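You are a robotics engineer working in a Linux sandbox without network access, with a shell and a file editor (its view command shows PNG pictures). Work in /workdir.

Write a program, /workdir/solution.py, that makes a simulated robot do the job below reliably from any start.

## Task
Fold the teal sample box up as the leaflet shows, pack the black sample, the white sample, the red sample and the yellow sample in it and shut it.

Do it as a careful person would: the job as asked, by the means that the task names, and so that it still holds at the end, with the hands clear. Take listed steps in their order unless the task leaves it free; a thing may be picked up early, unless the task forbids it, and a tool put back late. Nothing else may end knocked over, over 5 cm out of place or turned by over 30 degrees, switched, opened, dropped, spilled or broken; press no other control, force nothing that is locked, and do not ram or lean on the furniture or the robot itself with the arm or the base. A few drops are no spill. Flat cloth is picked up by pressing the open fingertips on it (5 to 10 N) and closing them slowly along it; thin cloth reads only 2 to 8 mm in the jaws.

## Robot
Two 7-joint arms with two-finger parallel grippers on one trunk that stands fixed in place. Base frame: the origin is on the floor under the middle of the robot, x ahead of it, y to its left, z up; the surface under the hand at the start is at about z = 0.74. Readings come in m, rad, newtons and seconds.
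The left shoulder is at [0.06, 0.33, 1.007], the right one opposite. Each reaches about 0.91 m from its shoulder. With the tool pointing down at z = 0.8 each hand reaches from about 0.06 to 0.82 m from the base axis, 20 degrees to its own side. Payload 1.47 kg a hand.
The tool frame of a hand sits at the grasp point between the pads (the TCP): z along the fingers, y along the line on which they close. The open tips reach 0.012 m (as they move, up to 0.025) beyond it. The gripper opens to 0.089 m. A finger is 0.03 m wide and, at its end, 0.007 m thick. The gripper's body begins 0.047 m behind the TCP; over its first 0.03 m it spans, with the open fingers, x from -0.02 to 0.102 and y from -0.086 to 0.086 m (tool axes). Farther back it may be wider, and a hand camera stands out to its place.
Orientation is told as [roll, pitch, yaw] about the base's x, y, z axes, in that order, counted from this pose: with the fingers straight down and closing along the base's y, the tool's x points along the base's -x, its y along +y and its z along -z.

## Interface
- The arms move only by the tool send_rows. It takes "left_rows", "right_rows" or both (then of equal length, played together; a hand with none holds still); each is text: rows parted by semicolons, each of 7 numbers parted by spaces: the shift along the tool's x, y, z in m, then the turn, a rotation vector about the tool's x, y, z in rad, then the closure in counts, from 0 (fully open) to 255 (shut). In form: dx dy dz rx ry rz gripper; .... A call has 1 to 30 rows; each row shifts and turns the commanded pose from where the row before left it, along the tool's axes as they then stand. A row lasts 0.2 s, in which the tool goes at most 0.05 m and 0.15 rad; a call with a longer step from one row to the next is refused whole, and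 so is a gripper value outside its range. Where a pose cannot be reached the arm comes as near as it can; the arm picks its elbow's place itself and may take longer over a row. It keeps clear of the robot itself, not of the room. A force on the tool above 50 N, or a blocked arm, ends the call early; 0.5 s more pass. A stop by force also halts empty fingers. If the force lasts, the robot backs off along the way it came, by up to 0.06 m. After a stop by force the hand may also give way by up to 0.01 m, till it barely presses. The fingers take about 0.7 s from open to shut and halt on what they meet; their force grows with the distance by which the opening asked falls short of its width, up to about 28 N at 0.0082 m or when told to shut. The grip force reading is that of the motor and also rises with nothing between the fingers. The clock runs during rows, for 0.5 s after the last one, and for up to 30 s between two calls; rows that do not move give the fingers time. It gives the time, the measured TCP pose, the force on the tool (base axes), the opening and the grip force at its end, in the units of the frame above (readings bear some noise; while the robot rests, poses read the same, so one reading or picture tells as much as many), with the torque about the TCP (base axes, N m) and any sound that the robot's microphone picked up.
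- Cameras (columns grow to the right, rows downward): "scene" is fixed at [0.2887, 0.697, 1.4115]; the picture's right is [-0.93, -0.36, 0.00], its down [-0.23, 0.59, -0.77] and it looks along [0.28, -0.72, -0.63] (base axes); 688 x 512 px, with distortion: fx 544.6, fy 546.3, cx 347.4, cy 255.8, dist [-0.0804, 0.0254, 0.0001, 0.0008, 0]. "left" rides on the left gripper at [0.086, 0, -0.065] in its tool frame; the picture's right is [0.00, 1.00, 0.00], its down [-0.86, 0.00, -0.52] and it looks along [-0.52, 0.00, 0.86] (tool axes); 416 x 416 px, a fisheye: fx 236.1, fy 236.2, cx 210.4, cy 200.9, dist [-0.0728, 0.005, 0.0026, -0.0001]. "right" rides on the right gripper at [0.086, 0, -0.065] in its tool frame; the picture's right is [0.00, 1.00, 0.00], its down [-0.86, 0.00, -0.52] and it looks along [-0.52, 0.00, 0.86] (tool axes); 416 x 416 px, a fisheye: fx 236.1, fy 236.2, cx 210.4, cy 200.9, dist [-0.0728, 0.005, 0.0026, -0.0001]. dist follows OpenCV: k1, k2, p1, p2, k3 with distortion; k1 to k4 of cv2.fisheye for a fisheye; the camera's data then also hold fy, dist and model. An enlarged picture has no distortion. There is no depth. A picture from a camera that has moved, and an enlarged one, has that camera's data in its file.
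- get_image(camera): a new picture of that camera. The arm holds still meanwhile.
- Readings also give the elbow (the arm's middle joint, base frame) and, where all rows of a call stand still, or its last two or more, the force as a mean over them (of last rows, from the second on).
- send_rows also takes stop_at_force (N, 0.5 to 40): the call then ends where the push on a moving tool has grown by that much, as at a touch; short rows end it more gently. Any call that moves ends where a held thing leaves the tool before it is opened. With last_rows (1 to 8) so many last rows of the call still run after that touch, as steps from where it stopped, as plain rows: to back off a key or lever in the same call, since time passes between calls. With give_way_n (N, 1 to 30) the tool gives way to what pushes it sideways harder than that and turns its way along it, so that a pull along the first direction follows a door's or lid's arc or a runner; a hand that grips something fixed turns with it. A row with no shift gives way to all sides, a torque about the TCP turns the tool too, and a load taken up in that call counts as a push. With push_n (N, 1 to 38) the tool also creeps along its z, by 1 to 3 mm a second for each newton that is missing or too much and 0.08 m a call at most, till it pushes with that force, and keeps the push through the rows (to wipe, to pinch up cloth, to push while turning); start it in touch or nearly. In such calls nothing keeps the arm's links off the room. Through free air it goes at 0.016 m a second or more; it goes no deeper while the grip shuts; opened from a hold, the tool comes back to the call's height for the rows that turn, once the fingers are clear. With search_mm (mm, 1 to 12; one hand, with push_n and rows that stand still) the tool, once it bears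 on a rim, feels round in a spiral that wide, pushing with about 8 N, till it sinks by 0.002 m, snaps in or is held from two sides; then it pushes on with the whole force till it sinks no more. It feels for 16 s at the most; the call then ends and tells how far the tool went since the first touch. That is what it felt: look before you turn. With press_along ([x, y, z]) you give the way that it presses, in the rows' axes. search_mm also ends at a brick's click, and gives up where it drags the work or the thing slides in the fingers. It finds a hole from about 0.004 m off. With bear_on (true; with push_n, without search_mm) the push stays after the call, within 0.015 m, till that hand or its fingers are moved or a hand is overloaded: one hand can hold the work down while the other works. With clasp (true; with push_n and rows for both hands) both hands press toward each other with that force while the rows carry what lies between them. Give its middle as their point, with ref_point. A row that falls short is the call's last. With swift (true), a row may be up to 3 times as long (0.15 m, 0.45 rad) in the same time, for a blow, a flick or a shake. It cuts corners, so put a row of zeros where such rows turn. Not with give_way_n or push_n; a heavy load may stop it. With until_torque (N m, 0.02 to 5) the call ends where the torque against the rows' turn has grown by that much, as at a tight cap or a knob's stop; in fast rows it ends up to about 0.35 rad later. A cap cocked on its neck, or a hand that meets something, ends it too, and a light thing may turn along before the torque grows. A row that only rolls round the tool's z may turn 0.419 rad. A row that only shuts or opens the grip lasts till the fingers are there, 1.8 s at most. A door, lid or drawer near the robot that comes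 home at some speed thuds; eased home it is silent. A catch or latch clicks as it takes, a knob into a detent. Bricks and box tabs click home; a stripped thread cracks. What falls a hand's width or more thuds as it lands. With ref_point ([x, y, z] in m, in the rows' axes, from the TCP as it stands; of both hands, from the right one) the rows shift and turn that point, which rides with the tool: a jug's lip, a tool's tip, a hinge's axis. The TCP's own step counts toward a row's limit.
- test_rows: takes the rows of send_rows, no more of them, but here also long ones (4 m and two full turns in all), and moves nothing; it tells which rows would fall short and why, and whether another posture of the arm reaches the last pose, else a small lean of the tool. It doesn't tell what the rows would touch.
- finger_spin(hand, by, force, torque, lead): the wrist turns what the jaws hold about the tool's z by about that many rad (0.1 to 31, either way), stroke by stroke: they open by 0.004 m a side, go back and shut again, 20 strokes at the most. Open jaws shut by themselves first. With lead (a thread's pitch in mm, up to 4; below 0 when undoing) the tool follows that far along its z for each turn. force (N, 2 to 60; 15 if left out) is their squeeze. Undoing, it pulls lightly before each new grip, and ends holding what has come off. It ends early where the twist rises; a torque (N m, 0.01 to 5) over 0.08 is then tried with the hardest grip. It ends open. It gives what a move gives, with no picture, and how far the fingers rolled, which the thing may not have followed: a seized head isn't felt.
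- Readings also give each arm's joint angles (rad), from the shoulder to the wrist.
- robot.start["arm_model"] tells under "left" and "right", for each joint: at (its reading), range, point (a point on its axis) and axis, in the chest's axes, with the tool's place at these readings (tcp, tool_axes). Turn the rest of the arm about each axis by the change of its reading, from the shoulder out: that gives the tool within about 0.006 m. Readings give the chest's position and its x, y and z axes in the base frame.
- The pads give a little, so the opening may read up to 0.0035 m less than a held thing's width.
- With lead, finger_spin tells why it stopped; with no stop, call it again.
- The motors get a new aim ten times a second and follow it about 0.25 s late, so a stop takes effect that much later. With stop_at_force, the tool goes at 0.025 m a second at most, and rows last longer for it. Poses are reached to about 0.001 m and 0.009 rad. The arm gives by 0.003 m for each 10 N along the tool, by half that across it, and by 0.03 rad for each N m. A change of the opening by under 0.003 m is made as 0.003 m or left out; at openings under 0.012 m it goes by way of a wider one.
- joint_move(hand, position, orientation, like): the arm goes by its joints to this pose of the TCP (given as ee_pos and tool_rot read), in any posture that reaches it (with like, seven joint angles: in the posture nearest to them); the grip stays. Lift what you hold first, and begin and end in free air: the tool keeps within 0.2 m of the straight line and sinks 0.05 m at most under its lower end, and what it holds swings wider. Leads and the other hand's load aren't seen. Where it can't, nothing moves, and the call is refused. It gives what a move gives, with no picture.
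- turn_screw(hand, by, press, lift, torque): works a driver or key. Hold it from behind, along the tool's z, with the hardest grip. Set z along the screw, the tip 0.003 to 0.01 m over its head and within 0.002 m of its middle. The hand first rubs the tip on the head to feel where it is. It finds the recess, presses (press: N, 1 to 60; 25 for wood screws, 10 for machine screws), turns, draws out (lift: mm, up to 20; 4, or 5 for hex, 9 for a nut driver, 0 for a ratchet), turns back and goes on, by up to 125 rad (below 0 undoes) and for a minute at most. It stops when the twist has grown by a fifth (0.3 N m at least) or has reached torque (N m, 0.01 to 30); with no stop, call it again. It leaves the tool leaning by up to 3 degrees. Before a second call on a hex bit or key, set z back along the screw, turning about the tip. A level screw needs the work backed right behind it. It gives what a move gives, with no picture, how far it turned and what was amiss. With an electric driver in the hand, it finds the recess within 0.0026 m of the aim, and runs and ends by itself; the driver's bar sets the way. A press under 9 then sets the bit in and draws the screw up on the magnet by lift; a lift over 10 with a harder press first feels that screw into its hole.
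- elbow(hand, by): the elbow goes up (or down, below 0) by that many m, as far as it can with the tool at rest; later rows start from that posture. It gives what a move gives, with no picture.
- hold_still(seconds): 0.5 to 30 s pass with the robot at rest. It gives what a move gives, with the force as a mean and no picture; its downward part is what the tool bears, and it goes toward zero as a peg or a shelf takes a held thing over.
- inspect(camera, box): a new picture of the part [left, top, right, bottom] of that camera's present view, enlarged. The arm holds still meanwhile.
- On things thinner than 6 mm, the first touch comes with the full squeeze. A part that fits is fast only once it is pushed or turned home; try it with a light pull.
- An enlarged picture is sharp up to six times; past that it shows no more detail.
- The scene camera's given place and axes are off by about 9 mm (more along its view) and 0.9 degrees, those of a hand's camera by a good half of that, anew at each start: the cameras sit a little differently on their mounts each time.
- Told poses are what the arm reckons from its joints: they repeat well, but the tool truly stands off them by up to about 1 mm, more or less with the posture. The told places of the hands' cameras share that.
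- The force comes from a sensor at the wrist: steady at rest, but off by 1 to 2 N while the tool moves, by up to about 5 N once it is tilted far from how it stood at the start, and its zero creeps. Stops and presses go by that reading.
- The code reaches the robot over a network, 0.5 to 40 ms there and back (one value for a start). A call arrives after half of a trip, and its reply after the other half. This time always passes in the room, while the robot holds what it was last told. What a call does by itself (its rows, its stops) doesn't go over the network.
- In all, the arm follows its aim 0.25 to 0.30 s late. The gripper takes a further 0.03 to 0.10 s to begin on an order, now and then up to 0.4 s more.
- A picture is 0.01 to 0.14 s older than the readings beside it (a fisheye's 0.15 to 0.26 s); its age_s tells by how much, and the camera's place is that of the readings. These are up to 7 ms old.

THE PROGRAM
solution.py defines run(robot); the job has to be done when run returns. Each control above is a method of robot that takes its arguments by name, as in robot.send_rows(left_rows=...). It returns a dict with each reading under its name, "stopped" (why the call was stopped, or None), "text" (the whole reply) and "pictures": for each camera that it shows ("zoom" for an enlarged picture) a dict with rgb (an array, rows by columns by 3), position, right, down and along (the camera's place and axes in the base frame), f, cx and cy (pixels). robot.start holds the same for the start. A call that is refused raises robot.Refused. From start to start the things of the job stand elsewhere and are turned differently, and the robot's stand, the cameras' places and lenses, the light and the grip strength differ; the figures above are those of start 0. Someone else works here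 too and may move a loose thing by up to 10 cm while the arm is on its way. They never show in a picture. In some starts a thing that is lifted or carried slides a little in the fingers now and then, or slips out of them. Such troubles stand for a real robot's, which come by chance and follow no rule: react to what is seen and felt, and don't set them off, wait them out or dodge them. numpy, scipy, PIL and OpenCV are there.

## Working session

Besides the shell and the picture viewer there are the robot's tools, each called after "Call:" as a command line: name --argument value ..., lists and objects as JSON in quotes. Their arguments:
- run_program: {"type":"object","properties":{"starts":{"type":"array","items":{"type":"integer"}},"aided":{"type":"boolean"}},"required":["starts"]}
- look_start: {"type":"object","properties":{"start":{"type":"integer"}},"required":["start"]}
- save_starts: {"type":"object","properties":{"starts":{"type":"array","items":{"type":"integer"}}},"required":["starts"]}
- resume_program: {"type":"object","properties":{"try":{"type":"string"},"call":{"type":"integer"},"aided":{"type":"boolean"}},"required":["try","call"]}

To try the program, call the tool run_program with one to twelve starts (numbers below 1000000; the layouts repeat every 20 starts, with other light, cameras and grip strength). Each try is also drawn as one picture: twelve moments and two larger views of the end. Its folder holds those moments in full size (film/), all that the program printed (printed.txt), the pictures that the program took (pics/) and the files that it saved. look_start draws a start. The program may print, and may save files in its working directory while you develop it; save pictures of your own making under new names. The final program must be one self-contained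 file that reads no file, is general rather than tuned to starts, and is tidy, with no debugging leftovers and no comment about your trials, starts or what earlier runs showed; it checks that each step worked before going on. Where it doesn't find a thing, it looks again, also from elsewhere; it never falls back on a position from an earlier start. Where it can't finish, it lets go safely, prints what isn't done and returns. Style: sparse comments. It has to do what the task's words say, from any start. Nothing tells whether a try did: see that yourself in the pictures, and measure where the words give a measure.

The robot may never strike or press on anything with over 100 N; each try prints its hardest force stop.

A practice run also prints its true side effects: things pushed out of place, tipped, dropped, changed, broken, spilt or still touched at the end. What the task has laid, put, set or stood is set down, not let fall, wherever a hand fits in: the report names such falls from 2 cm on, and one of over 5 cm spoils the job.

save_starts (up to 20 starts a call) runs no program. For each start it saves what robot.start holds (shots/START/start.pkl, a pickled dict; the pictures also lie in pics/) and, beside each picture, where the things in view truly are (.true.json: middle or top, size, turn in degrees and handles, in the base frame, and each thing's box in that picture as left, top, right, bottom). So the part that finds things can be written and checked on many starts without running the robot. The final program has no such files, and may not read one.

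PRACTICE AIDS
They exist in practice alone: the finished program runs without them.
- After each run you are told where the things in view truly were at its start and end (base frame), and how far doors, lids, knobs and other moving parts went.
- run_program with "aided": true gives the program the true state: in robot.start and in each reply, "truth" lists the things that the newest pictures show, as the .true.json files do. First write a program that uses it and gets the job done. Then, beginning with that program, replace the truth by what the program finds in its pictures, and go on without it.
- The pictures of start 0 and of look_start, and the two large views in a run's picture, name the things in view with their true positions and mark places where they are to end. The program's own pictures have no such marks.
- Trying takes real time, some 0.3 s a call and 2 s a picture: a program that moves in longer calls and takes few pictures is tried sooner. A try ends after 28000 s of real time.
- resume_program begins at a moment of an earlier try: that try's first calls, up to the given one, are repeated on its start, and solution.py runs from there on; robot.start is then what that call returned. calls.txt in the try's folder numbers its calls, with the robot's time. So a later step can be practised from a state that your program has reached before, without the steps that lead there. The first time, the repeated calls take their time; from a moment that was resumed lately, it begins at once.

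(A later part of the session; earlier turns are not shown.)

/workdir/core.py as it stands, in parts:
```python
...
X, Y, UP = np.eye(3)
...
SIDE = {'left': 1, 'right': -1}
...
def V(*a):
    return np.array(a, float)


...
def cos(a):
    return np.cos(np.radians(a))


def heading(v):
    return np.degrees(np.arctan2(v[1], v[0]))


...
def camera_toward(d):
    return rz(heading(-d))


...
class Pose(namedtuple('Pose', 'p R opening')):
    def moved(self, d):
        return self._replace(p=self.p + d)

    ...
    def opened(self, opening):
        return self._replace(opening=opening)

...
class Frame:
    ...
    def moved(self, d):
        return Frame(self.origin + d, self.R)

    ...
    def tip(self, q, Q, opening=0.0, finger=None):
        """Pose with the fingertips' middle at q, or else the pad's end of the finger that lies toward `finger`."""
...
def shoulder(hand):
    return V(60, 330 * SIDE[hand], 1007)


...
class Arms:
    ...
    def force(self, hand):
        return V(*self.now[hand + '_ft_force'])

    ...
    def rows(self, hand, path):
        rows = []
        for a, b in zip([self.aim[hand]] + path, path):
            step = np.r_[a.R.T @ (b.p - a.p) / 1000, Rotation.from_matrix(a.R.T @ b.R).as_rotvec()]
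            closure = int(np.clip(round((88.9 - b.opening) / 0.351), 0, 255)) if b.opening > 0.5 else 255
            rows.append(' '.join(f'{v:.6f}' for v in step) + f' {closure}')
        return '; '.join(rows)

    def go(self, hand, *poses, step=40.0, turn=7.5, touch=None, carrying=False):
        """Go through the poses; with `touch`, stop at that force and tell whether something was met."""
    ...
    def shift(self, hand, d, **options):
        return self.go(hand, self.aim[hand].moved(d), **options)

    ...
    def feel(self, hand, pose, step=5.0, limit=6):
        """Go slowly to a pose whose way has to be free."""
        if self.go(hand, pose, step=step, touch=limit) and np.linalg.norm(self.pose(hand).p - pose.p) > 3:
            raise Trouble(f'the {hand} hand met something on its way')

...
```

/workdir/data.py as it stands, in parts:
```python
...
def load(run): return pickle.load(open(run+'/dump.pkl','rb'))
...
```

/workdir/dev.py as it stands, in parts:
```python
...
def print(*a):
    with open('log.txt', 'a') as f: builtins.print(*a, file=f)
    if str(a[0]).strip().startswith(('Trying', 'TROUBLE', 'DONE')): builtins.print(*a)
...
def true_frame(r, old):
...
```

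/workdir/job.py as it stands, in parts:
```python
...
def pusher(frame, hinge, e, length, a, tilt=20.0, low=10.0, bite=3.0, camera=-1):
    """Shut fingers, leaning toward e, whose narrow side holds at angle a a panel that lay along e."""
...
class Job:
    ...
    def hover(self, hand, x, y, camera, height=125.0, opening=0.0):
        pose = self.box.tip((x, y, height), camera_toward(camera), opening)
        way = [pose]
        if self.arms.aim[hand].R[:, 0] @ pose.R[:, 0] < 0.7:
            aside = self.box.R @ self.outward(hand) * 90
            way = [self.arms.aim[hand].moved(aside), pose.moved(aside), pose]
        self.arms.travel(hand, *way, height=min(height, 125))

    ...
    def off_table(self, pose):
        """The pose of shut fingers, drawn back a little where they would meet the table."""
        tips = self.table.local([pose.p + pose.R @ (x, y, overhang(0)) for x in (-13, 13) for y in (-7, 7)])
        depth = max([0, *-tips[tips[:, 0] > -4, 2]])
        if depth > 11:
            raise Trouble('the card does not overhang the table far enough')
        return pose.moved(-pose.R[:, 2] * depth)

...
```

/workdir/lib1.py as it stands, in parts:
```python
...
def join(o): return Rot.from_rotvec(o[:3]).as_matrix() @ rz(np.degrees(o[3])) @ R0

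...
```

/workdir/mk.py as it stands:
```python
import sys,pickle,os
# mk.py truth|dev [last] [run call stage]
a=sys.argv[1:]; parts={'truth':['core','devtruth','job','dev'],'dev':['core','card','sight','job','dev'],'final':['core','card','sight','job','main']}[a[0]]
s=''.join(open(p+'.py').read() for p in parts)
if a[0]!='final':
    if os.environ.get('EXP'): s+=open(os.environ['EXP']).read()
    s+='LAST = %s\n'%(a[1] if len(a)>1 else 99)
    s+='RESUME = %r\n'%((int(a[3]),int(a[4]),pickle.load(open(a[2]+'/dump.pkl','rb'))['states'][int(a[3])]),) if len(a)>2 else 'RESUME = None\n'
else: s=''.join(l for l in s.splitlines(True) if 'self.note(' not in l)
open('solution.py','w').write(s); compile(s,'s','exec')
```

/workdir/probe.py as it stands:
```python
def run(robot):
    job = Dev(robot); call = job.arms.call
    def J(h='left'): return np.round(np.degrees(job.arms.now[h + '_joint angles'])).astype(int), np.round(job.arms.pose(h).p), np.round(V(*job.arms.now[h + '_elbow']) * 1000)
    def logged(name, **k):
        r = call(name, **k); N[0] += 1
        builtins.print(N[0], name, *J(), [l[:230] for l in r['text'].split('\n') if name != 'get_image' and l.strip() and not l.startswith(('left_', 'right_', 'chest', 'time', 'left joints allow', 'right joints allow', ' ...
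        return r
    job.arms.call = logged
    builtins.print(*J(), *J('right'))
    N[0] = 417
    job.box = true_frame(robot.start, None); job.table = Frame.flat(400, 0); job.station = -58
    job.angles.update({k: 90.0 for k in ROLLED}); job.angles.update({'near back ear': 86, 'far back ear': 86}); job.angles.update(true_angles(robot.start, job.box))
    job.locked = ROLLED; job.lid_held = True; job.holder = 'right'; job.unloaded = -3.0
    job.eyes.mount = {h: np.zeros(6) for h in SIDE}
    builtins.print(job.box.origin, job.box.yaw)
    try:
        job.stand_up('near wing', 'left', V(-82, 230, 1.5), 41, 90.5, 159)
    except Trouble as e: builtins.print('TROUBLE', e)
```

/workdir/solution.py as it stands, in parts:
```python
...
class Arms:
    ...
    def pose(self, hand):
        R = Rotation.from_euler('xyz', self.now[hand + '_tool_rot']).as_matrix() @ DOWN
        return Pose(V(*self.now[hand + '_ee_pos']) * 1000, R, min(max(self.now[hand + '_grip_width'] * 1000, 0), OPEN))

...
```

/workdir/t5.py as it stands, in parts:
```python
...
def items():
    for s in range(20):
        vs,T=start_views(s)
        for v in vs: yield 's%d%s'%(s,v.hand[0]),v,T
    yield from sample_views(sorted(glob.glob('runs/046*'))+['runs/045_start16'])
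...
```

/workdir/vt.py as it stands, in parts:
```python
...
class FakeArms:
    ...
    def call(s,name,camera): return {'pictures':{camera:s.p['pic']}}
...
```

Call:
resume_program --try "069_start207" --call 417 --aided true

```text
start 207: the program ran to its end; ended at 877 s after 13 calls; force stops 0; side effects: sample box lid is still touched; picture: runs/070_start207/film.png
truly, at the start (base frame, m): teal sample box middle [0.582, -0.102, 0.741], turned -1.0 degrees; black sample middle [0.731, 0.239, 0.761], turned -7.0 degrees; teal sample box inside top [0.582, -0.1, 0.743], turned -1.0 degrees; white sample middle [0.742, 0.334, 0.761], turned -7.0 degrees; red sample middle [0.716, -0.438, 0.761], turned 122.0 degrees; yellow sample middle [0.634, -0.489, 0.761], turned 122.0 degrees; teal sample box left lid wing middle [0.484, 0.098, 0.741], turned to 0.0 degrees (shut 90.0, open 0.0); teal sample box left back ear middle [0.473, -0.001, 0.741], turned to 0.0 degrees (shut 90.0, open 0.0); teal sample box lid middle [0.584, 0.094, 0.741], turned to 0.0 degrees (shut 90.0, open 0.0); teal sample box lid flap middle [0.585, 0.185, 0.741], turned to 0.0 degrees (shut 90.0, open 0.0); teal sample box back wall middle [0.583, -0.001, 0.741], turned to -0.0 degrees (shut 90.0, open 0.0); teal sample box left front ear middle [0.471, -0.203, 0.741], turned to -0.0 degrees (shut 90.0, open 0.0); teal sample box left side middle [0.472, -0.101, 0.741], turned to 0.0 degrees (shut 90.0, open 0.0); teal sample box right lid wing middle [0.685, 0.096, 0.741], turned to 0.0 degrees (shut 90.0, open 0.0); teal sample box inner wall middle [0.581, -0.257, 0.741], turned to 0.0 degrees (shut 90.0, open 0.0); teal sample box wall top middle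 [0.581, -0.23, 0.741], turned to -0.0 degrees (shut 90.0, open 0.0)
truly, at the end (base frame, m): teal sample box middle [0.434, -0.128, 0.752], turned 3.0 degrees; black sample middle [0.731, 0.239, 0.761], turned -7.0 degrees; teal sample box inside top [0.434, -0.126, 0.754], turned 3.0 degrees; white sample middle [0.742, 0.334, 0.761], turned -7.0 degrees; red sample middle [0.716, -0.438, 0.761], turned 122.0 degrees; yellow sample middle [0.634, -0.489, 0.761], turned 122.0 degrees; teal sample box lid middle [0.423, 0.068, 0.741], turned to 1.5 degrees (shut 90.0, open 0.0); teal sample box back wall middle [0.429, -0.028, 0.742], turned to 5.6 degrees (shut 90.0, open 0.0); teal sample box left lid wing middle [0.343, 0.066, 0.76], turned to 93.9 degrees (shut 90.0, open 0.0); teal sample box left back ear middle [0.37, -0.054, 0.767], turned to 86.7 degrees (shut 90.0, open 0.0); teal sample box right back ear middle [0.49, -0.046, 0.767], turned to 84.7 degrees (shut 90.0, open 0.0); teal sample box right lid wing middle [0.503, 0.075, 0.76], turned to 96.0 degrees (shut 90.0, open 0.0); teal sample box lid flap middle [0.419, 0.152, 0.756], turned to 49.6 degrees (shut 90.0, open 0.0); teal sample box left side middle [0.348, -0.129, 0.776], turned to 89.4 degrees (shut 90.0, open 0.0); teal sample box right side middle [0.521, -0.12, 0.776], turned to 89.7 degrees (shut 90.0, open 0.0); teal sample box inner wall middle [0.438, -0.194, 0.785], turned to 90.3 degrees (shut 90.0, open 0.0)
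truly, parts that move: teal sample box left lid wing turns from 90 (shut) to 0 (open) degrees: 0 at the start, 0 to 156.8 on the way, 93.9 at the end; teal sample box left back ear turns from 90 (shut) to 0 (open) degrees: 0 at the start, -38.8 to 158.1 on the way, 86.7 at the end; teal sample box lid turns from 90 (shut) to 0 (open) degrees: 0 at the start, 0 to 5.7 on the way, 1.5 at the end; teal sample box lid flap turns from 90 (shut) to 0 (open) degrees: 0 at the start, 0 to 100.2 on the way, 49.6 at the end; teal sample box back wall turns from 90 (shut) to 0 (open) degrees: -0 at the start, -0.1 to 90.5 on the way, 5.6 at the end; teal sample box left front ear turns from 90 (shut) to 0 (open) degrees: -0 at the start, -38.8 to 158.4 on the way, 89.6 at the end; teal sample box left side turns from 90 (shut) to 0 (open) degrees: 0 at the start, 0 to 149.1 on the way, 89.4 at the end; teal sample box right lid wing turns from 90 (shut) to 0 (open) degrees: 0 at the start, 0 to 163.2 on the way, 96 at the end
[   7    9   13  120   -3   51 -156] [521. 172. 889.] [ 153.  308. 1289.] [ -6  30  44 134   8  11  20] [421.  21. 765.] [ 242. -311. 1242.]
[ 433.83761091 -128.57816611  740.        ] 4.0105662911199715
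418 send_rows [ -6 -42  31 161  24  59  10] [299. 217. 890.] [-100.  287. 1254.] []
419 send_rows [ -5 -36  40 156  27  57  18] [304. 157. 890.] [ -75.  284. 1268.] []
420 get_image [ -5 -36  40 156  27  57  18] [304. 157. 890.] [ -75.  284. 1268.] []
421 send_rows [ -1 -25  70 168  15  15  58] [261.  88. 793.] [ -45.  279. 1281.] []
422 send_rows [ 14   3  36 160 -74  18 125] [261.  87. 748.] [ 106.  287. 1298.] []
423 send_rows [ 11   1  28 155 -36  16  77] [345.  93. 780.] [ 107.  296. 1299.] []
424 send_rows [ 11   2  28 155 -34  17  74] [348.  93. 777.] [ 113.  295. 1298.] []
425 send_rows [ 11   3  28 155 -35  17  75] [348.  93. 776.] [ 115.  295. 1297.] []
426 send_rows [ 11   3  28 154 -35  17  75] [348.  93. 776.] [ 115.  295. 1297.] []
427 hold_still [ 11   3  28 154 -35  17  75] [348.  93. 776.] [ 115.  295. 1297.] []
428 send_rows [ 30 -19  24 164 -22  24  76] [289.  89. 832.] [   4.  337. 1299.] []
429 send_rows [ 38 -28  -3 157  -1  51  40] [303. 156. 890.] [ -12.  390. 1290.] []
430 get_image [ 38 -28  -3 157  -1  51  40] [303. 156. 890.] [ -12.  390. 1290.] []
```

```bash
cd /workdir && cp final_v3.py solution.py
cat > elb.py <<'E'
import pickle,glob,sys,numpy as np
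from scipy.spatial.transform import Rotation as Ro
def elbow(h,j):
    s=1 if h=='left' else -1
    v=Ro.from_euler('z',-j[2],degrees=True).apply([52.5,0,0])+[0,0,293]
    v=Ro.from_euler('z',-j[0],degrees=True).apply(Ro.from_euler('y',j[1],degrees=True).apply(v))
    return np.array([60+v[0],s*(330+v[1]),1007+v[2]])
if __name__=='__main__':
  print(elbow('left',[-6,-42,31]),elbow('right',[-6,30,44]),elbow('right',np.degrees([1.405,-0.545,-0.805])))
  for r in (sys.argv[1:] and ['runs/'+a for a in sys.argv[1:]]) or sorted(glob.glob('runs/05[6-9]*')+glob.glob('runs/06[0-6]*')):
    try: d=pickle.load(open(r+'/dump.pkl','rb'))
    except Exception: continue
    J=d.get('joints'); 
    if not J or len(J)<100: continue
    st=sorted((n,p['stage']) for n,p in d['pics'].items())
    def stage(n): return next((s for k,s in st if k>=n),'end').replace('folding the ','').replace('raising the ','r.')[:14]
    out=[]
    for h in ('left','right'):
        E={n:elbow(h,j[h]) for n,j in J.items()}
        for key,lab in ((lambda n:E[n][0],'x'),(lambda n:-abs(E[n][1]),'y')):
            n=min(E,key=key); out.append('%s%s %d@%d %s'%(h[0],lab,E[n][0] if lab=='x' else E[n][1],n,stage(n)))
        out.append('j3max %d'%max(abs(j[h][2]) for j in J.values()))
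    print(r[5:],' | '.join(out))
E
python3 elb.py
```

```text
[ -98.89558966  286.11096051 1254.85316984] [ 242.03614312 -312.46232061 1241.86277355] [  77.39143101 -455.36923918 1276.41666985]
056_start32 lx -127@701 r.lid | ly 523@660 r.lid | j3max 85 | rx -135@789 shutting the l | ry -564@488 wings | j3max 117
058_start57 lx -96@12 laying the bla | ly 343@1 laying the bla | j3max 60 | rx -101@239 r.front wall | ry -505@186 sides | j3max 47
059_start48 lx -131@369 wings | ly 357@392 r.lid | j3max 110 | rx -114@110 sides | ry -593@173 rolling the in | j3max 116
059_start78 lx -105@362 wings | ly 434@393 r.lid | j3max 65 | rx -86@108 sides | ry -385@119 sides | j3max 74
060_start63 lx -86@369 wings | ly 410@401 r.lid | j3max 72 | rx -85@120 sides | ry -387@131 sides | j3max 63
060_start66 lx -151@132 sides | ly 481@183 rolling the in | j3max 124 | rx -159@370 wings | ry -565@395 r.lid | j3max 116
060_start72 lx -133@465 r.back wall | ly 577@514 r.back wall | j3max 119 | rx -139@350 creasing its t | ry -560@330 r.front wall | j3max 118
066_start71 lx -91@343 r.back wall | ly 543@339 r.back wall | j3max 110 | rx -101@218 r.front wall | ry -496@156 sides | j3max 41
066_start92 lx -136@110 sides | ly 582@383 r.back wall | j3max 130 | rx -141@210 r.front wall | ry -503@1 laying the bla | j3max 60
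```

```bash
cd /workdir && python3 - <<'E'
s=open('probe.py').read()
i=s.index("    try:\n        job.stand_up")
open('probe0.py','w').write(s[:i])
open('probe.py','w').write(s[:i]+'''    A = job.arms; hinge = V(-82, 230, 1.5); B0 = job.box.moved(V(-4, 1.6, 0)); job.box = B0
    def scan():
        first = True
        for dx in (-14, -9, -4, 0, 6):
            line = []
            for dy in (-20, -8, 0, 8, 20, 40):
                B = B0.moved(V(dx, dy, 0))
                at = lambda a, bite=3.0: job.off_table(pusher(B, hinge, -X, 41, a, np.interp(a, (120, 160), (20, 12)), np.interp(a, (0, 20, 50, 80), (11, 16, 16, 10)), bite, -1))
                path = A.path('left', [at(0, -14).moved(45 * UP)], 40, 7.5); n1 = len(path)
                path += [at(0, -14).moved(k * UP) for k in (35, 25, 15, 5, 0)] + [at(a) for a in range(0, 160, 15)]
                t = robot.test_rows(left_rows=A.rows('left', path[:30]))['text']
                bad = 'short' in t and 'no row' not in t.lower()
                if first: builtins.print(n1, t[:300]); first = False
                line.append(t[:60])
            builtins.print(dx, line)
    job.hover('left', -110, 295, X)
    scan()
''')
E
EXP=probe.py python3 mk.py dev
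```

```text
(no output)
```

Call:
resume_program --try "069_start207" --call 417 --aided true

```text
start 207: the program ran to its end; ended at 845 s after 32 calls; force stops 0; side effects: sample box lid is still touched; picture: runs/071_start207/film.png
truly, at the start (base frame, m): teal sample box middle [0.582, -0.102, 0.741], turned -1.0 degrees; black sample middle [0.731, 0.239, 0.761], turned -7.0 degrees; teal sample box inside top [0.582, -0.1, 0.743], turned -1.0 degrees; white sample middle [0.742, 0.334, 0.761], turned -7.0 degrees; red sample middle [0.716, -0.438, 0.761], turned 122.0 degrees; yellow sample middle [0.634, -0.489, 0.761], turned 122.0 degrees; teal sample box left lid wing middle [0.484, 0.098, 0.741], turned to 0.0 degrees (shut 90.0, open 0.0); teal sample box left back ear middle [0.473, -0.001, 0.741], turned to 0.0 degrees (shut 90.0, open 0.0); teal sample box lid middle [0.584, 0.094, 0.741], turned to 0.0 degrees (shut 90.0, open 0.0); teal sample box lid flap middle [0.585, 0.185, 0.741], turned to 0.0 degrees (shut 90.0, open 0.0); teal sample box back wall middle [0.583, -0.001, 0.741], turned to -0.0 degrees (shut 90.0, open 0.0); teal sample box left front ear middle [0.471, -0.203, 0.741], turned to -0.0 degrees (shut 90.0, open 0.0); teal sample box left side middle [0.472, -0.101, 0.741], turned to 0.0 degrees (shut 90.0, open 0.0); teal sample box right lid wing middle [0.685, 0.096, 0.741], turned to 0.0 degrees (shut 90.0, open 0.0); teal sample box inner wall middle [0.581, -0.257, 0.741], turned to 0.0 degrees (shut 90.0, open 0.0); teal sample box wall top middle [0.581, -0.23, 0.741], turned to -0.0 degrees (shut 90.0, open 0.0)
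truly, at the end (base frame, m): teal sample box middle [0.434, -0.128, 0.753], turned 4.0 degrees; black sample middle [0.731, 0.239, 0.761], turned -7.0 degrees; teal sample box inside top [0.434, -0.126, 0.754], turned 4.0 degrees; white sample middle [0.742, 0.334, 0.761], turned -7.0 degrees; red sample middle [0.716, -0.438, 0.761], turned 122.0 degrees; yellow sample middle [0.634, -0.489, 0.761], turned 122.0 degrees; teal sample box lid middle [0.42, 0.067, 0.741], turned to 1.7 degrees (shut 90.0, open 0.0); teal sample box back wall middle [0.427, -0.028, 0.742], turned to 5.6 degrees (shut 90.0, open 0.0); teal sample box left back ear middle [0.369, -0.056, 0.767], turned to 86.7 degrees (shut 90.0, open 0.0); teal sample box right back ear middle [0.488, -0.046, 0.767], turned to 84.7 degrees (shut 90.0, open 0.0); teal sample box right lid wing middle [0.499, 0.076, 0.76], turned to 96.0 degrees (shut 90.0, open 0.0); teal sample box left lid wing middle [0.319, 0.062, 0.741], turned to 0.0 degrees (shut 90.0, open 0.0); teal sample box lid flap middle [0.413, 0.151, 0.756], turned to 49.6 degrees (shut 90.0, open 0.0); teal sample box left side middle [0.347, -0.132, 0.777], turned to 89.5 degrees (shut 90.0, open 0.0); teal sample box right side middle [0.52, -0.119, 0.777], turned to 89.7 degrees (shut 90.0, open 0.0); teal sample box inner wall middle [0.439, -0.194, 0.786], turned to 90.3 degrees (shut 90.0, open 0.0)
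truly, parts that move: teal sample box left lid wing turns from 90 (shut) to 0 (open) degrees: 0 at the start, 0 to 0 on the way, 0 at the end; teal sample box left back ear turns from 90 (shut) to 0 (open) degrees: 0 at the start, 0 to 86.8 on the way, 86.7 at the end; teal sample box lid turns from 90 (shut) to 0 (open) degrees: 0 at the start, 0 to 1.7 on the way, 1.7 at the end; teal sample box lid flap turns from 90 (shut) to 0 (open) degrees: 0 at the start, 0 to 49.6 on the way, 49.6 at the end; teal sample box back wall turns from 90 (shut) to 0 (open) degrees: -0 at the start, -0 to 5.6 on the way, 5.6 at the end; teal sample box left front ear turns from 90 (shut) to 0 (open) degrees: -0 at the start, -0 to -0 on the way, -0 at the end; teal sample box left side turns from 90 (shut) to 0 (open) degrees: 0 at the start, 0 to 89.5 on the way, 89.5 at the end; teal sample box right lid wing turns from 90 (shut) to 0 (open) degrees: 0 at the start, 0 to 96 on the way, 96 at the end
[   7    9   13  120   -3   51 -156] [521. 172. 890.] [ 153.  308. 1289.] [ -6  30  44 134   8  11  20] [421.  21. 765.] [ 242. -311. 1242.]
[ 433.83761091 -128.57816611  740.        ] 4.0105662911199715
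418 send_rows [ -6 -44  32 162  25  60   9] [295. 218. 889.] [-108.  284. 1248.] []
419 send_rows [ -5 -37  40 156  28  57  17] [300. 158. 889.] [ -83.  285. 1264.] []
4 every row is in reach
-14 ['every row is in reach', 'every row is in reach', 'every row is in reach', 'every row is in reach', 'every row is in reach', 'every row is in reach']
-9 ['every row is in reach', 'every row is in reach', 'every row is in reach', 'every row is in reach', 'every row is in reach', 'every row is in reach']
-4 ['every row is in reach', 'every row is in reach', 'every row is in reach', 'every row is in reach', 'every row is in reach', 'every row is in reach']
0 ['every row is in reach', 'every row is in reach', 'every row is in reach', 'every row is in reach', 'every row is in reach', 'every row is in reach']
6 ['every row is in reach', 'every row is in reach', 'every row is in reach', 'every row is in reach', 'every row is in reach', 'every row is in reach']
```

```bash
cd /workdir && python3 - <<'E'
s=open('probe0.py').read()
i=s.index("    N[0] = 417")
open('probe1.py','w').write(s[:i])
open('probe.py','w').write(s[:i]+'''    N[0] = 421; A = job.arms
    builtins.print(np.round(A.pose('left').R, 3).tolist(), true_frame(robot.start, None).origin)
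    A.aim['left'] = A.aim['left'].opened(0)
    try:
        A.feel('left', A.aim['left'].moved(-45 * UP))
    except Trouble as e:
        builtins.print('TROUBLE', e, A.now['text'][:900])
    for k in range(4):
        try: A.shift('left', 20 * UP, step=10)
        except Trouble as e: builtins.print('TROUBLE', e); break
''')
E
EXP=probe.py python3 mk.py dev
```

```text
(no output)
```

Call:
resume_program --try "069_start207" --call 421 --aided true

```text
start 207: the program ran to its end; ended at 853 s after 5 calls; force stops 0; side effects: sample box lid is still touched; picture: runs/072_start207/film.png
truly, at the start (base frame, m): teal sample box middle [0.582, -0.102, 0.741], turned -1.0 degrees; black sample middle [0.731, 0.239, 0.761], turned -7.0 degrees; teal sample box inside top [0.582, -0.1, 0.743], turned -1.0 degrees; white sample middle [0.742, 0.334, 0.761], turned -7.0 degrees; red sample middle [0.716, -0.438, 0.761], turned 122.0 degrees; yellow sample middle [0.634, -0.489, 0.761], turned 122.0 degrees; teal sample box left lid wing middle [0.484, 0.098, 0.741], turned to 0.0 degrees (shut 90.0, open 0.0); teal sample box left back ear middle [0.473, -0.001, 0.741], turned to 0.0 degrees (shut 90.0, open 0.0); teal sample box lid middle [0.584, 0.094, 0.741], turned to 0.0 degrees (shut 90.0, open 0.0); teal sample box lid flap middle [0.585, 0.185, 0.741], turned to 0.0 degrees (shut 90.0, open 0.0); teal sample box back wall middle [0.583, -0.001, 0.741], turned to -0.0 degrees (shut 90.0, open 0.0); teal sample box left front ear middle [0.471, -0.203, 0.741], turned to -0.0 degrees (shut 90.0, open 0.0); teal sample box left side middle [0.472, -0.101, 0.741], turned to 0.0 degrees (shut 90.0, open 0.0); teal sample box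 right lid wing middle [0.685, 0.096, 0.741], turned to 0.0 degrees (shut 90.0, open 0.0); teal sample box inner wall middle [0.581, -0.257, 0.741], turned to 0.0 degrees (shut 90.0, open 0.0); teal sample box wall top middle [0.581, -0.23, 0.741], turned to -0.0 degrees (shut 90.0, open 0.0)
truly, at the end (base frame, m): teal sample box middle [0.434, -0.128, 0.753], turned 4.0 degrees; black sample middle [0.731, 0.239, 0.761], turned -7.0 degrees; teal sample box inside top [0.434, -0.126, 0.754], turned 4.0 degrees; white sample middle [0.742, 0.334, 0.761], turned -7.0 degrees; red sample middle [0.716, -0.438, 0.761], turned 122.0 degrees; yellow sample middle [0.634, -0.489, 0.761], turned 122.0 degrees; teal sample box lid middle [0.42, 0.067, 0.741], turned to 1.7 degrees (shut 90.0, open 0.0); teal sample box back wall middle [0.427, -0.028, 0.742], turned to 5.6 degrees (shut 90.0, open 0.0); teal sample box left back ear middle [0.369, -0.056, 0.767], turned to 86.7 degrees (shut 90.0, open 0.0); teal sample box right back ear middle [0.488, -0.046, 0.767], turned to 84.7 degrees (shut 90.0, open 0.0); teal sample box right lid wing middle [0.499, 0.076, 0.76], turned to 96.0 degrees (shut 90.0, open 0.0); teal sample box left lid wing middle [0.319, 0.062, 0.742], turned to 0.0 degrees (shut 90.0, open 0.0); teal sample box lid flap middle [0.413, 0.151, 0.756], turned to 49.6 degrees (shut 90.0, open 0.0); teal sample box left side middle [0.347, -0.132, 0.777], turned to 89.4 degrees (shut 90.0, open 0.0); teal sample box right side middle [0.52, -0.119, 0.777], turned to 89.7 degrees (shut 90.0, open 0.0); teal sample box inner wall middle [0.439, -0.194, 0.786], turned to 90.3 degrees (shut 90.0, open 0.0)
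truly, parts that move: teal sample box left lid wing turns from 90 (shut) to 0 (open) degrees: 0 at the start, 0 to 0 on the way, 0 at the end; teal sample box left back ear turns from 90 (shut) to 0 (open) degrees: 0 at the start, 0 to 86.8 on the way, 86.7 at the end; teal sample box lid turns from 90 (shut) to 0 (open) degrees: 0 at the start, 0 to 1.7 on the way, 1.7 at the end; teal sample box lid flap turns from 90 (shut) to 0 (open) degrees: 0 at the start, 0 to 49.6 on the way, 49.6 at the end; teal sample box back wall turns from 90 (shut) to 0 (open) degrees: -0 at the start, -0 to 5.6 on the way, 5.6 at the end; teal sample box left front ear turns from 90 (shut) to 0 (open) degrees: -0 at the start, -0 to -0 on the way, -0 at the end; teal sample box left side turns from 90 (shut) to 0 (open) degrees: 0 at the start, 0 to 89.5 on the way, 89.4 at the end; teal sample box right lid wing turns from 90 (shut) to 0 (open) degrees: 0 at the start, 0 to 96 on the way, 96 at the end
[ -5 -29  78 167  29  17  49] [262.  89. 794.] [ -66.  268. 1270.] [ -6  30  44 134   8  11  20] [421.  21. 765.] [ 242. -311. 1242.]
[[0.935, 0.085, 0.344], [0.078, -0.996, 0.033], [0.346, -0.004, -0.938]] [ 433.83761091 -128.57816611  740.        ]
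422 send_rows [ -6 -28  79 167  29  16  49] [262.  88. 791.] [ -62.  265. 1271.] ["left hand out of reach, approached as far as the arm can: row 2 (row 2: the arm would meet the robot's body; short by 0.004 m and 0.0 rad)"]
TROUBLE the left hand cannot reach a pose time: 847.6
left_ee_pos: [0.2625, 0.0876, 0.7906]
left_tool_rot: [0.0, 0.351, -3.059]
left_ft_force: [-1.2, -0.8, 1.8]
left_torque: [0.1, -0.07, 0.05]
left_grip_width: 0.0
left_grasp_force: 22.7
left_joint angles: [-0.106, -0.485, 1.375, 2.913, 0.506, 0.279, 0.862]
left_elbow: [-0.0619, 0.2649, 1.271]
left hand out of reach, approached as far as the arm can: row 2 (row 2: the arm would meet the robot's body; short by 0.004 m and 0.0 rad)
right_ee_pos: [0.4209, 0.0214, 0.7654]
right_tool_rot: [-0.442, 0.004, -3.075]
right_ft_force: [-5.6, -5.4, 20.8]
right_torque: [0.13, 0.19, 0.1]
right_grip_width: 0.0
right_grasp_force: 22.9
right_joint angles: [-0.099, 0.524, 0.771, 2.337, 0.143, 0.192, 0.356]
right_elbow: [0.2419, -0.311, 1.242]
left joints allow a turn about the tool's z of: [0.0, 0.0]
chest position: [-0.0005, -0.0001, 1.0069]
chest axes: [[1.0, 0.0, 0.0004], [0.0, 1.0, 0.0001], [-0
423 send_rows [  1 -32  71 167  30  22  47] [262.  88. 810.] [ -83.  283. 1264.] []
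424 send_rows [  6 -37  65 166  30  28  46] [262.  88. 831.] [-101.  298. 1255.] []
425 send_rows [  9 -41  60 165  30  34  45] [262.  88. 850.] [-117.  311. 1246.] []
426 send_rows [ 10 -42  57 164  29  37  44] [263.  90. 862.] [-122.  318. 1243.] ['the left upper arm leant on something, up to 63 N', 'hardest press of base, trunk or arm so far: 59 N', 'stopped in row 2 (left hand): the arm was blocked (upper arm on something outside); the commanded pose is now the measured one']
TROUBLE stopped in row 2 (left hand): the arm was blocked (upper arm on something outside); the commanded pose is now the measured one
```

```bash
cd /workdir && cp final_v3.py solution.py
cat > elb2.py <<'E'
from elb import *
exec(open('core.py').read())
def upright_x(h,pose):
    w=pose.p-269*pose.R[:,2]-shoulder(h); z=pose.R[:,2]; r=w-(w@z)*z; w=w-76*r/np.linalg.norm(r)
    d=np.linalg.norm(w); e=np.degrees(np.arcsin(w[2]/d)); a=np.degrees(np.arccos(np.clip((297.7**2+d*d-351**2)/(2*297.7*d),-1,1)))
    return 60+297.7*cos(e+a)*cos(heading(w))
if __name__=='__main__':
  for r in sys.argv[1:]:
    d=pickle.load(open('runs/'+r+'/dump.pkl','rb')); J=d['joints']
    st=sorted((n,p['stage']) for n,p in d['pics'].items())
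    def stage(n): return next((s for k,s in st if k>=n),'end').replace('folding the ','').replace('raising the ','r.')[:12]
    print('==',r)
    for h in SIDE:
        last=None; grp=[]
        for n in sorted(J):
            if n not in d['truths']: continue
            p=Pose(*d['truths'][n][1][h]); x=elbow(h,J[n][h])[0]; u=upright_x(h,p)
            if last is not None and np.linalg.norm(p.p-last)<3: continue
            last=p.p
            if x<-85 or u<-70: grp.append('%d %s x%d u%d j3=%d (%d,%d,%d)'%(n,stage(n),x,u,J[n][h][2],*p.p))
        print(h,len(grp),'; '.join(grp[:22]))
E
python3 elb2.py 059_start78 059_start48 060_start66 066_start71 066_start92
```

```text
== 059_start78
left 2 362 wings x-105 u-69 j3=39 (304,220,889); 363 wings x-91 u-26 j3=48 (307,160,890)
right 1 108 sides x-86 u-63 j3=25 (305,-213,889)
== 059_start48
left 4 366 wings x-96 u-20 j3=53 (308,157,888); 369 wings x-131 u69 j3=96 (271,29,791); 370 wings x-111 u87 j3=110 (270,28,746); 376 wings x-127 u58 j3=87 (298,30,831)
right 4 109 sides x-111 u-105 j3=41 (298,-279,889); 110 sides x-114 u-67 j3=49 (303,-219,889); 120 sides x11 u-71 j3=-41 (305,-225,888); 124 front ears x-55 u-110 j3=-29 (253,-246,825)
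== 060_start66
left 3 132 sides x-151 u-111 j3=27 (255,220,889); 133 sides x-120 u-53 j3=35 (259,160,890); 147 front ears x-74 u-75 j3=6 (212,186,826)
right 2 370 wings x-159 u-110 j3=33 (254,-219,889); 371 wings x-134 u-52 j3=42 (259,-160,888)
== 066_start71
left 15 42 laying the b x-67 u-76 j3=7 (336,399,1012); 110 sides x-79 u-75 j3=-3 (337,400,1011); 177 r.front wall x-80 u-73 j3=-6 (339,401,1011); 291 r.back wall x-80 u-73 j3=-8 (338,400,1012); 340 r.back wall x-12 u-102 j3=-36 (272,102,930); 343 r.back wall x-91 u-103 j3=-44 (275,184,917); 377 flap x-45 u-71 j3=5 (274,196,816); 439 wings x-67 u-73 j3=5 (339,399,1013); 498 r.lid x-84 u-74 j3=-32 (339,399,1012); 544 r.lid x14 u-73 j3=-31 (269,83,892); 547 r.lid x-66 u-103 j3=-35 (271,153,890); 582 r.lid x-74 u-75 j3=1 (339,398,1011); 608 packing the  x-70 u-75 j3=4 (339,399,1013); 628 packing the  x-63 u-71 j3=8 (340,399,1012); 687 shutting the x-72 u-74 j3=2 (338,400,1011)
right 16 18 laying the b x-83 u-77 j3=-6 (337,-399,1011); 49 laying the b x-66 u-76 j3=8 (337,-400,1011); 64 sides x-65 u-75 j3=8 (340,-399,1013); 135 sides x-76 u-74 j3=-1 (338,-400,1011); 160 front ears x-36 u-81 j3=-15 (219,-193,825); 201 r.front wall x-82 u-75 j3=-34 (339,-399,1013); 217 r.front wall x-92 u-109 j3=9 (266,-213,833); 218 r.front wall x-101 u-115 j3=11 (266,-196,845); 219 r.front wall x-100 u-110 j3=3 (266,-261,831); 306 r.back wall x-83 u-75 j3=-9 (336,-401,1011); 466 wings x-77 u-74 j3=-2 (339,-400,1010); 516 r.lid x-78 u-73 j3=-4 (340,-401,1012); 585 packing the  x-87 u-74 j3=-18 (338,-399,1012); 647 packing the  x-81 u-74 j3=-7 (339,-399,1012); 666 shutting the x-84 u-74 j3=-13 (338,-400,1012); 690 end x-84 u-73 j3=-14 (339,-400,1012)
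== 066_start92
left 16 11 laying the b x-130 u-117 j3=-8 (289,399,1010); 42 laying the b x-105 u-117 j3=7 (288,400,1012); 110 sides x-136 u-116 j3=-20 (289,400,1012); 167 r.front wall x-122 u-115 j3=-3 (287,401,1011); 213 creasing its x-126 u-114 j3=-7 (290,401,1011); 313 r.back wall x-134 u-118 j3=-12 (287,399,1012); 383 r.back wall x-38 u-87 j3=-57 (223,164,917); 503 wings x-102 u-109 j3=14 (317,332,1016); 504 wings x-68 u-117 j3=19 (289,400,1013); 549 wings x-90 u-53 j3=19 (244,153,888); 571 r.lid x-124 u-118 j3=-31 (288,399,1012); 628 r.lid x-25 u-76 j3=-43 (221,130,890); 663 r.lid x-127 u-115 j3=-7 (290,400,1011); 686 packing the  x-111 u-115 j3=3 (290,400,1010); 706 packing the  x-89 u-115 j3=13 (289,401,1011); 771 shutting the x-99 u-117 j3=9 (287,400,1013)
right 24 32 laying the b x-136 u-116 j3=-18 (288,-401,1011); 58 sides x-115 u-117 j3=2 (288,-400,1012); 127 sides x-132 u-116 j3=-11 (289,-400,1010); 136 sides x-52 u-74 j3=-6 (251,-178,889); 146 sides x-32 u-74 j3=-14 (252,-179,889); 150 front ears x-82 u-91 j3=1 (207,-209,825); 191 r.front wall x-135 u-115 j3=-21 (289,-400,1011); 195 r.front wall x-140 u-105 j3=26 (274,-226,915); 208 r.front wall x-75 u-73 j3=13 (220,-208,844); 210 r.front wall x-141 u-104 j3=28 (275,-226,913); 237 creasing its x-110 u-116 j3=4 (288,-400,1011); 365 r.back wall x-117 u-116 j3=0 (288,-401,1010); 369 r.back wall x-73 u-86 j3=15 (275,-185,833); 370 r.back wall x-62 u-79 j3=15 (275,-186,825); 436 wings x-69 u-81 j3=16 (278,-183,834); 437 wings x-58 u-73 j3=17 (278,-183,825); 520 wings x-120 u-117 j3=0 (287,-400,1011); 601 r.lid x-117 u-117 j3=1 (288,-400,1012); 605 r.lid x-78 u-90 j3=17 (274,-187,834); 606 r.lid x-67 u-82 j3=17 (274,-187,825); 666 packing the  x-129 u-115 j3=-9 (288,-400,1012); 725 packing the  x-134 u-116 j3=-14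 (288,-401,1011)
```

```bash
cd /workdir && python3 - <<'E'
s=open('probe1.py').read()
open('probe.py','w').write(s+'''    N[0] = 421; A = job.arms
    A.aim['left'] = A.aim['left'].opened(0)
    def el(by):
        t = A.now['time']; A.call('elbow', hand='left', by=by); builtins.print('   by', by, 'dt %.1f' % (A.now['time'] - t), 'right', A.force('right'), A.pose('right').p)
    try:
        el(0.1); el(0.1); el(-0.01); el(-0.01); el(-0.02); el(0.1)
        A.feel('left', A.aim['left'].moved(-45 * UP))
        A.shift('left', 45 * UP, step=10)
        B = true_frame(robot.start, None)
        A.go('left', B.tip((-110, 295, 125), camera_toward(X)))
        el(0.1); el(-0.01); el(-0.02); el(0.1); el(-0.005)
    except Trouble as e:
        builtins.print('TROUBLE', e)
''')
E
EXP=probe.py python3 mk.py dev
```

```text
(no output)
```

Call:
resume_program --try "069_start207" --call 421 --aided true

```text
start 207: the program ran to its end; ended at 853 s after 7 calls; force stops 0; side effects: sample box lid is still touched; picture: runs/073_start207/film.png
truly, at the start (base frame, m): teal sample box middle [0.582, -0.102, 0.741], turned -1.0 degrees; black sample middle [0.731, 0.239, 0.761], turned -7.0 degrees; teal sample box inside top [0.582, -0.1, 0.743], turned -1.0 degrees; white sample middle [0.742, 0.334, 0.761], turned -7.0 degrees; red sample middle [0.716, -0.438, 0.761], turned 122.0 degrees; yellow sample middle [0.634, -0.489, 0.761], turned 122.0 degrees; teal sample box left lid wing middle [0.484, 0.098, 0.741], turned to 0.0 degrees (shut 90.0, open 0.0); teal sample box left back ear middle [0.473, -0.001, 0.741], turned to 0.0 degrees (shut 90.0, open 0.0); teal sample box lid middle [0.584, 0.094, 0.741], turned to 0.0 degrees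 (shut 90.0, open 0.0); teal sample box lid flap middle [0.585, 0.185, 0.741], turned to 0.0 degrees (shut 90.0, open 0.0); teal sample box back wall middle [0.583, -0.001, 0.741], turned to -0.0 degrees (shut 90.0, open 0.0); teal sample box left front ear middle [0.471, -0.203, 0.741], turned to -0.0 degrees (shut 90.0, open 0.0); teal sample box left side middle [0.472, -0.101, 0.741], turned to 0.0 degrees (shut 90.0, open 0.0); teal sample box right lid wing middle [0.685, 0.096, 0.741], turned to 0.0 degrees (shut 90.0, open 0.0); teal sample box inner wall middle [0.581, -0.257, 0.741], turned to 0.0 degrees (shut 90.0, open 0.0); teal sample box wall top middle [0.581, -0.23, 0.741], turned to -0.0 degrees (shut 90.0, open 0.0)
truly, at the end (base frame, m): teal sample box middle [0.434, -0.128, 0.753], turned 4.0 degrees; black sample middle [0.731, 0.239, 0.761], turned -7.0 degrees; teal sample box inside top [0.434, -0.126, 0.754], turned 4.0 degrees; white sample middle [0.742, 0.334, 0.761], turned -7.0 degrees; red sample middle [0.716, -0.438, 0.761], turned 122.0 degrees; yellow sample middle [0.634, -0.489, 0.761], turned 122.0 degrees; teal sample box lid middle [0.42, 0.067, 0.741], turned to 1.7 degrees (shut 90.0, open 0.0); teal sample box back wall middle [0.427, -0.028, 0.742], turned to 5.6 degrees (shut 90.0, open 0.0); teal sample box left lid wing middle [0.319, 0.062, 0.741], turned to 0.0 degrees (shut 90.0, open 0.0); teal sample box left back ear middle [0.369, -0.056, 0.767], turned to 86.7 degrees (shut 90.0, open 0.0); teal sample box right back ear middle [0.488, -0.046, 0.767], turned to 84.7 degrees (shut 90.0, open 0.0); teal sample box right lid wing middle [0.499, 0.076, 0.76], turned to 96.0 degrees (shut 90.0, open 0.0); teal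 sample box lid flap middle [0.414, 0.151, 0.756], turned to 49.6 degrees (shut 90.0, open 0.0); teal sample box left side middle [0.347, -0.132, 0.777], turned to 89.4 degrees (shut 90.0, open 0.0); teal sample box right side middle [0.52, -0.119, 0.777], turned to 89.7 degrees (shut 90.0, open 0.0); teal sample box inner wall middle [0.439, -0.194, 0.786], turned to 90.3 degrees (shut 90.0, open 0.0)
truly, parts that move: teal sample box left lid wing turns from 90 (shut) to 0 (open) degrees: 0 at the start, 0 to 0 on the way, 0 at the end; teal sample box left back ear turns from 90 (shut) to 0 (open) degrees: 0 at the start, 0 to 86.8 on the way, 86.7 at the end; teal sample box lid turns from 90 (shut) to 0 (open) degrees: 0 at the start, 0 to 1.7 on the way, 1.7 at the end; teal sample box lid flap turns from 90 (shut) to 0 (open) degrees: 0 at the start, 0 to 49.6 on the way, 49.6 at the end; teal sample box back wall turns from 90 (shut) to 0 (open) degrees: -0 at the start, -0 to 5.6 on the way, 5.6 at the end; teal sample box left front ear turns from 90 (shut) to 0 (open) degrees: -0 at the start, -0 to -0 on the way, -0 at the end; teal sample box left side turns from 90 (shut) to 0 (open) degrees: 0 at the start, 0 to 89.5 on the way, 89.4 at the end; teal sample box right lid wing turns from 90 (shut) to 0 (open) degrees: 0 at the start, 0 to 96 on the way, 96 at the end
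[ -5 -29  78 167  29  17  49] [262.  89. 794.] [ -66.  268. 1270.] [ -6  30  44 134   8  11  20] [421.  21. 765.] [ 242. -311. 1242.]
422 elbow [ -5 -28  77 167  29  17  49] [262.  89. 794.] [ -65.  269. 1270.] ['left hand out of reach, approached as far as the arm can: row 1']
   by 0.1 dt 0.9 right [-5.6 -5.7 20.8] [420.9  21.4 765.4]
423 elbow [ -5 -28  77 167  29  17  49] [262.  88. 794.] [ -65.  269. 1270.] ['left hand out of reach, approached as far as the arm can: row 1']
   by 0.1 dt 0.8 right [-5.7 -5.6 20.6] [420.9  21.4 765.4]
424 elbow [ -5 -28  77 167  29  17  49] [262.  88. 794.] [ -65.  269. 1270.] []
   by -0.01 dt 0.9 right [-5.7 -5.6 20.6] [420.9  21.4 765.4]
425 elbow [ -5 -28  77 167  29  17  49] [262.  88. 794.] [ -65.  269. 1270.] []
   by -0.01 dt 0.8 right [-5.6 -5.4 20.4] [420.9  21.4 765.4]
426 elbow [ -5 -28  77 167  29  17  49] [262.  88. 794.] [ -65.  269. 1270.] []
   by -0.02 dt 0.9 right [-5.5 -5.6 20.3] [420.9  21.4 765.4]
427 elbow [ -5 -28  77 167  29  17  49] [262.  88. 794.] [ -65.  269. 1270.] ['left hand out of reach, approached as far as the arm can: row 1']
   by 0.1 dt 0.8 right [-5.5 -5.5 20.3] [420.9  21.4 765.4]
428 send_rows [ -6 -28  79 167  29  16  49] [262.  88. 790.] [ -62.  266. 1271.] ["left hand out of reach, approached as far as the arm can: row 2 (row 2: the arm would meet the robot's body; short by 0.004 m and 0.0 rad)"]
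TROUBLE the left hand cannot reach a pose
```

```bash
cd /workdir && python3 - <<'E'
s=open('probe1.py').read()
open('probe.py','w').write(s+'''    N[0] = 421; A = job.arms
    A.aim['left'] = A.aim['left'].opened(0); low = A.aim['left']
    def el(by):
        t = A.now['time']; A.call('elbow', hand='left', by=by); builtins.print('   by', by, 'dt %.1f' % (A.now['time'] - t), 'right', A.force('right'))
    try:
        B = true_frame(robot.start, None); hov = B.tip((-110, 295, 125), camera_toward(X))
        A.go('left', hov)
        el(0.1); el(0.1); el(-0.005); el(-0.01); el(-0.02); el(0.1)
        A.go('left', low)
        A.feel('left', A.aim['left'].moved(-45 * UP))
        A.shift('left', 45 * UP, step=10)
        A.go('left', hov)
        el(0.1); el(-0.01); el(0.1)
    except Trouble as e:
        builtins.print('TROUBLE', e)
''')
E
EXP=probe.py python3 mk.py dev
```

```text
(no output)
```

Call:
resume_program --try "069_start207" --call 421 --aided true

```text
start 207: the program ran to its end; ended at 866 s after 14 calls; force stops 0; side effects: sample box lid is still touched; picture: runs/074_start207/film.png
truly, at the start (base frame, m): teal sample box middle [0.582, -0.102, 0.741], turned -1.0 degrees; black sample middle [0.731, 0.239, 0.761], turned -7.0 degrees; teal sample box inside top [0.582, -0.1, 0.743], turned -1.0 degrees; white sample middle [0.742, 0.334, 0.761], turned -7.0 degrees; red sample middle [0.716, -0.438, 0.761], turned 122.0 degrees; yellow sample middle [0.634, -0.489, 0.761], turned 122.0 degrees; teal sample box left lid wing middle [0.484, 0.098, 0.741], turned to 0.0 degrees (shut 90.0, open 0.0); teal sample box left back ear middle [0.473, -0.001, 0.741], turned to 0.0 degrees (shut 90.0, open 0.0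); teal sample box lid middle [0.584, 0.094, 0.741], turned to 0.0 degrees (shut 90.0, open 0.0); teal sample box lid flap middle [0.585, 0.185, 0.741], turned to 0.0 degrees (shut 90.0, open 0.0); teal sample box back wall middle [0.583, -0.001, 0.741], turned to -0.0 degrees (shut 90.0, open 0.0); teal sample box left front ear middle [0.471, -0.203, 0.741], turned to -0.0 degrees (shut 90.0, open 0.0); teal sample box left side middle [0.472, -0.101, 0.741], turned to 0.0 degrees (shut 90.0, open 0.0); teal sample box right lid wing middle [0.685, 0.096, 0.741], turned to 0.0 degrees (shut 90.0, open 0.0); teal sample box inner wall middle [0.581, -0.257, 0.741], turned to 0.0 degrees (shut 90.0, open 0.0); teal sample box wall top middle [0.581, -0.23, 0.741], turned to -0.0 degrees (shut 90.0, open 0.0)
truly, at the end (base frame, m): teal sample box middle [0.434, -0.128, 0.753], turned 4.0 degrees; black sample middle [0.731, 0.239, 0.761], turned -7.0 degrees; teal sample box inside top [0.434, -0.126, 0.754], turned 4.0 degrees; white sample middle [0.742, 0.334, 0.761], turned -7.0 degrees; red sample middle [0.716, -0.438, 0.761], turned 122.0 degrees; yellow sample middle [0.634, -0.489, 0.761], turned 122.0 degrees; teal sample box lid middle [0.42, 0.067, 0.741], turned to 1.7 degrees (shut 90.0, open 0.0); teal sample box back wall middle [0.427, -0.028, 0.742], turned to 5.6 degrees (shut 90.0, open 0.0); teal sample box left back ear middle [0.369, -0.056, 0.767], turned to 86.7 degrees (shut 90.0, open 0.0); teal sample box right back ear middle [0.488, -0.046, 0.767], turned to 84.7 degrees (shut 90.0, open 0.0); teal sample box right lid wing middle [0.499, 0.076, 0.76], turned to 96.0 degrees (shut 90.0, open 0.0); teal sample box left lid wing middle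 [0.32, 0.063, 0.741], turned to 0.0 degrees (shut 90.0, open 0.0); teal sample box lid flap middle [0.414, 0.151, 0.756], turned to 49.6 degrees (shut 90.0, open 0.0); teal sample box left side middle [0.347, -0.132, 0.777], turned to 89.4 degrees (shut 90.0, open 0.0); teal sample box right side middle [0.52, -0.119, 0.777], turned to 89.7 degrees (shut 90.0, open 0.0); teal sample box inner wall middle [0.439, -0.194, 0.786], turned to 90.3 degrees (shut 90.0, open 0.0)
truly, parts that move: teal sample box left lid wing turns from 90 (shut) to 0 (open) degrees: 0 at the start, 0 to 0 on the way, 0 at the end; teal sample box left back ear turns from 90 (shut) to 0 (open) degrees: 0 at the start, 0 to 86.8 on the way, 86.7 at the end; teal sample box lid turns from 90 (shut) to 0 (open) degrees: 0 at the start, 0 to 1.7 on the way, 1.7 at the end; teal sample box lid flap turns from 90 (shut) to 0 (open) degrees: 0 at the start, 0 to 49.6 on the way, 49.6 at the end; teal sample box back wall turns from 90 (shut) to 0 (open) degrees: -0 at the start, -0 to 5.6 on the way, 5.6 at the end; teal sample box left front ear turns from 90 (shut) to 0 (open) degrees: -0 at the start, -0 to -0 on the way, -0 at the end; teal sample box left side turns from 90 (shut) to 0 (open) degrees: 0 at the start, 0 to 89.5 on the way, 89.4 at the end; teal sample box right lid wing turns from 90 (shut) to 0 (open) degrees: 0 at the start, 0 to 96 on the way, 96 at the end
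[ -5 -29  78 167  29  17  49] [262.  89. 794.] [ -66.  268. 1270.] [ -6  30  44 134   8  11  20] [421.  21. 765.] [ 242. -311. 1242.]
422 send_rows [  0 -34  35 156  23  55  20] [304. 158. 888.] [ -66.  300. 1275.] []
423 elbow [ 27 -28   8 157   5  51  34] [304. 158. 888.] [ -26.  364. 1290.] ['left hand out of reach, approached as far as the arm can: row 1']
   by 0.1 dt 1.2 right [-5.5 -5.3 20.3]
424 elbow [ 26 -28   9 157   6  51  34] [305. 157. 888.] [ -26.  364. 1290.] ['left hand out of reach, approached as far as the arm can: row 1']
   by 0.1 dt 0.9 right [-5.6 -5.6 20.3]
425 elbow [ 26 -28   9 157   6  51  34] [304. 157. 888.] [ -26.  364. 1290.] []
   by -0.005 dt 0.8 right [-5.5 -5.6 20.4]
426 elbow [ 12 -30  23 156  15  53  27] [304. 158. 888.] [ -47.  332. 1285.] []
   by -0.01 dt 1.1 right [-5.7 -5.5 20.4]
427 elbow [ -7 -36  41 156  28  57  16] [304. 157. 888.] [ -76.  279. 1267.] []
   by -0.02 dt 1.1 right [-6.  -6.  20.6]
428 elbow [  8 -31  27 156  17  53  25] [304. 158. 888.] [ -53.  321. 1282.] ['left hand out of reach, approached as far as the arm can: row 1']
   by 0.1 dt 1.0 right [-5.4 -4.9 20.1]
429 send_rows [ -1 -24  69 168  13  16  60] [262.  89. 794.] [ -41.  280. 1282.] []
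430 send_rows [  8   2  41 161 -72  19 124] [262.  88. 749.] [ 105.  288. 1298.] []
431 send_rows [ 22 -14  35 167 -32  18  91] [261.  88. 793.] [  22.  313. 1302.] []
432 send_rows [ 37 -28  -3 157  -1  51  39] [306. 158. 889.] [ -10.  387. 1290.] []
433 elbow [ 37 -28  -3 157  -1  51  39] [306. 158. 888.] [ -10.  387. 1291.] ['left hand out of reach, approached as far as the arm can: row 1']
   by 0.1 dt 0.9 right [-5.3 -5.4 20.3]
434 elbow [ 59 -30 -24 157 -15  52  50] [306. 158. 888.] [  24.  432. 1284.] []
   by -0.01 dt 1.1 right [-5.3 -5.3 20. ]
435 elbow [ 48 -28 -13 157  -8  51  44] [306. 158. 888.] [   5.  408. 1289.] ['left hand out of reach, approached as far as the arm can: row 1']
   by 0.1 dt 1.0 right [-5.2 -5.3 20.2]
```

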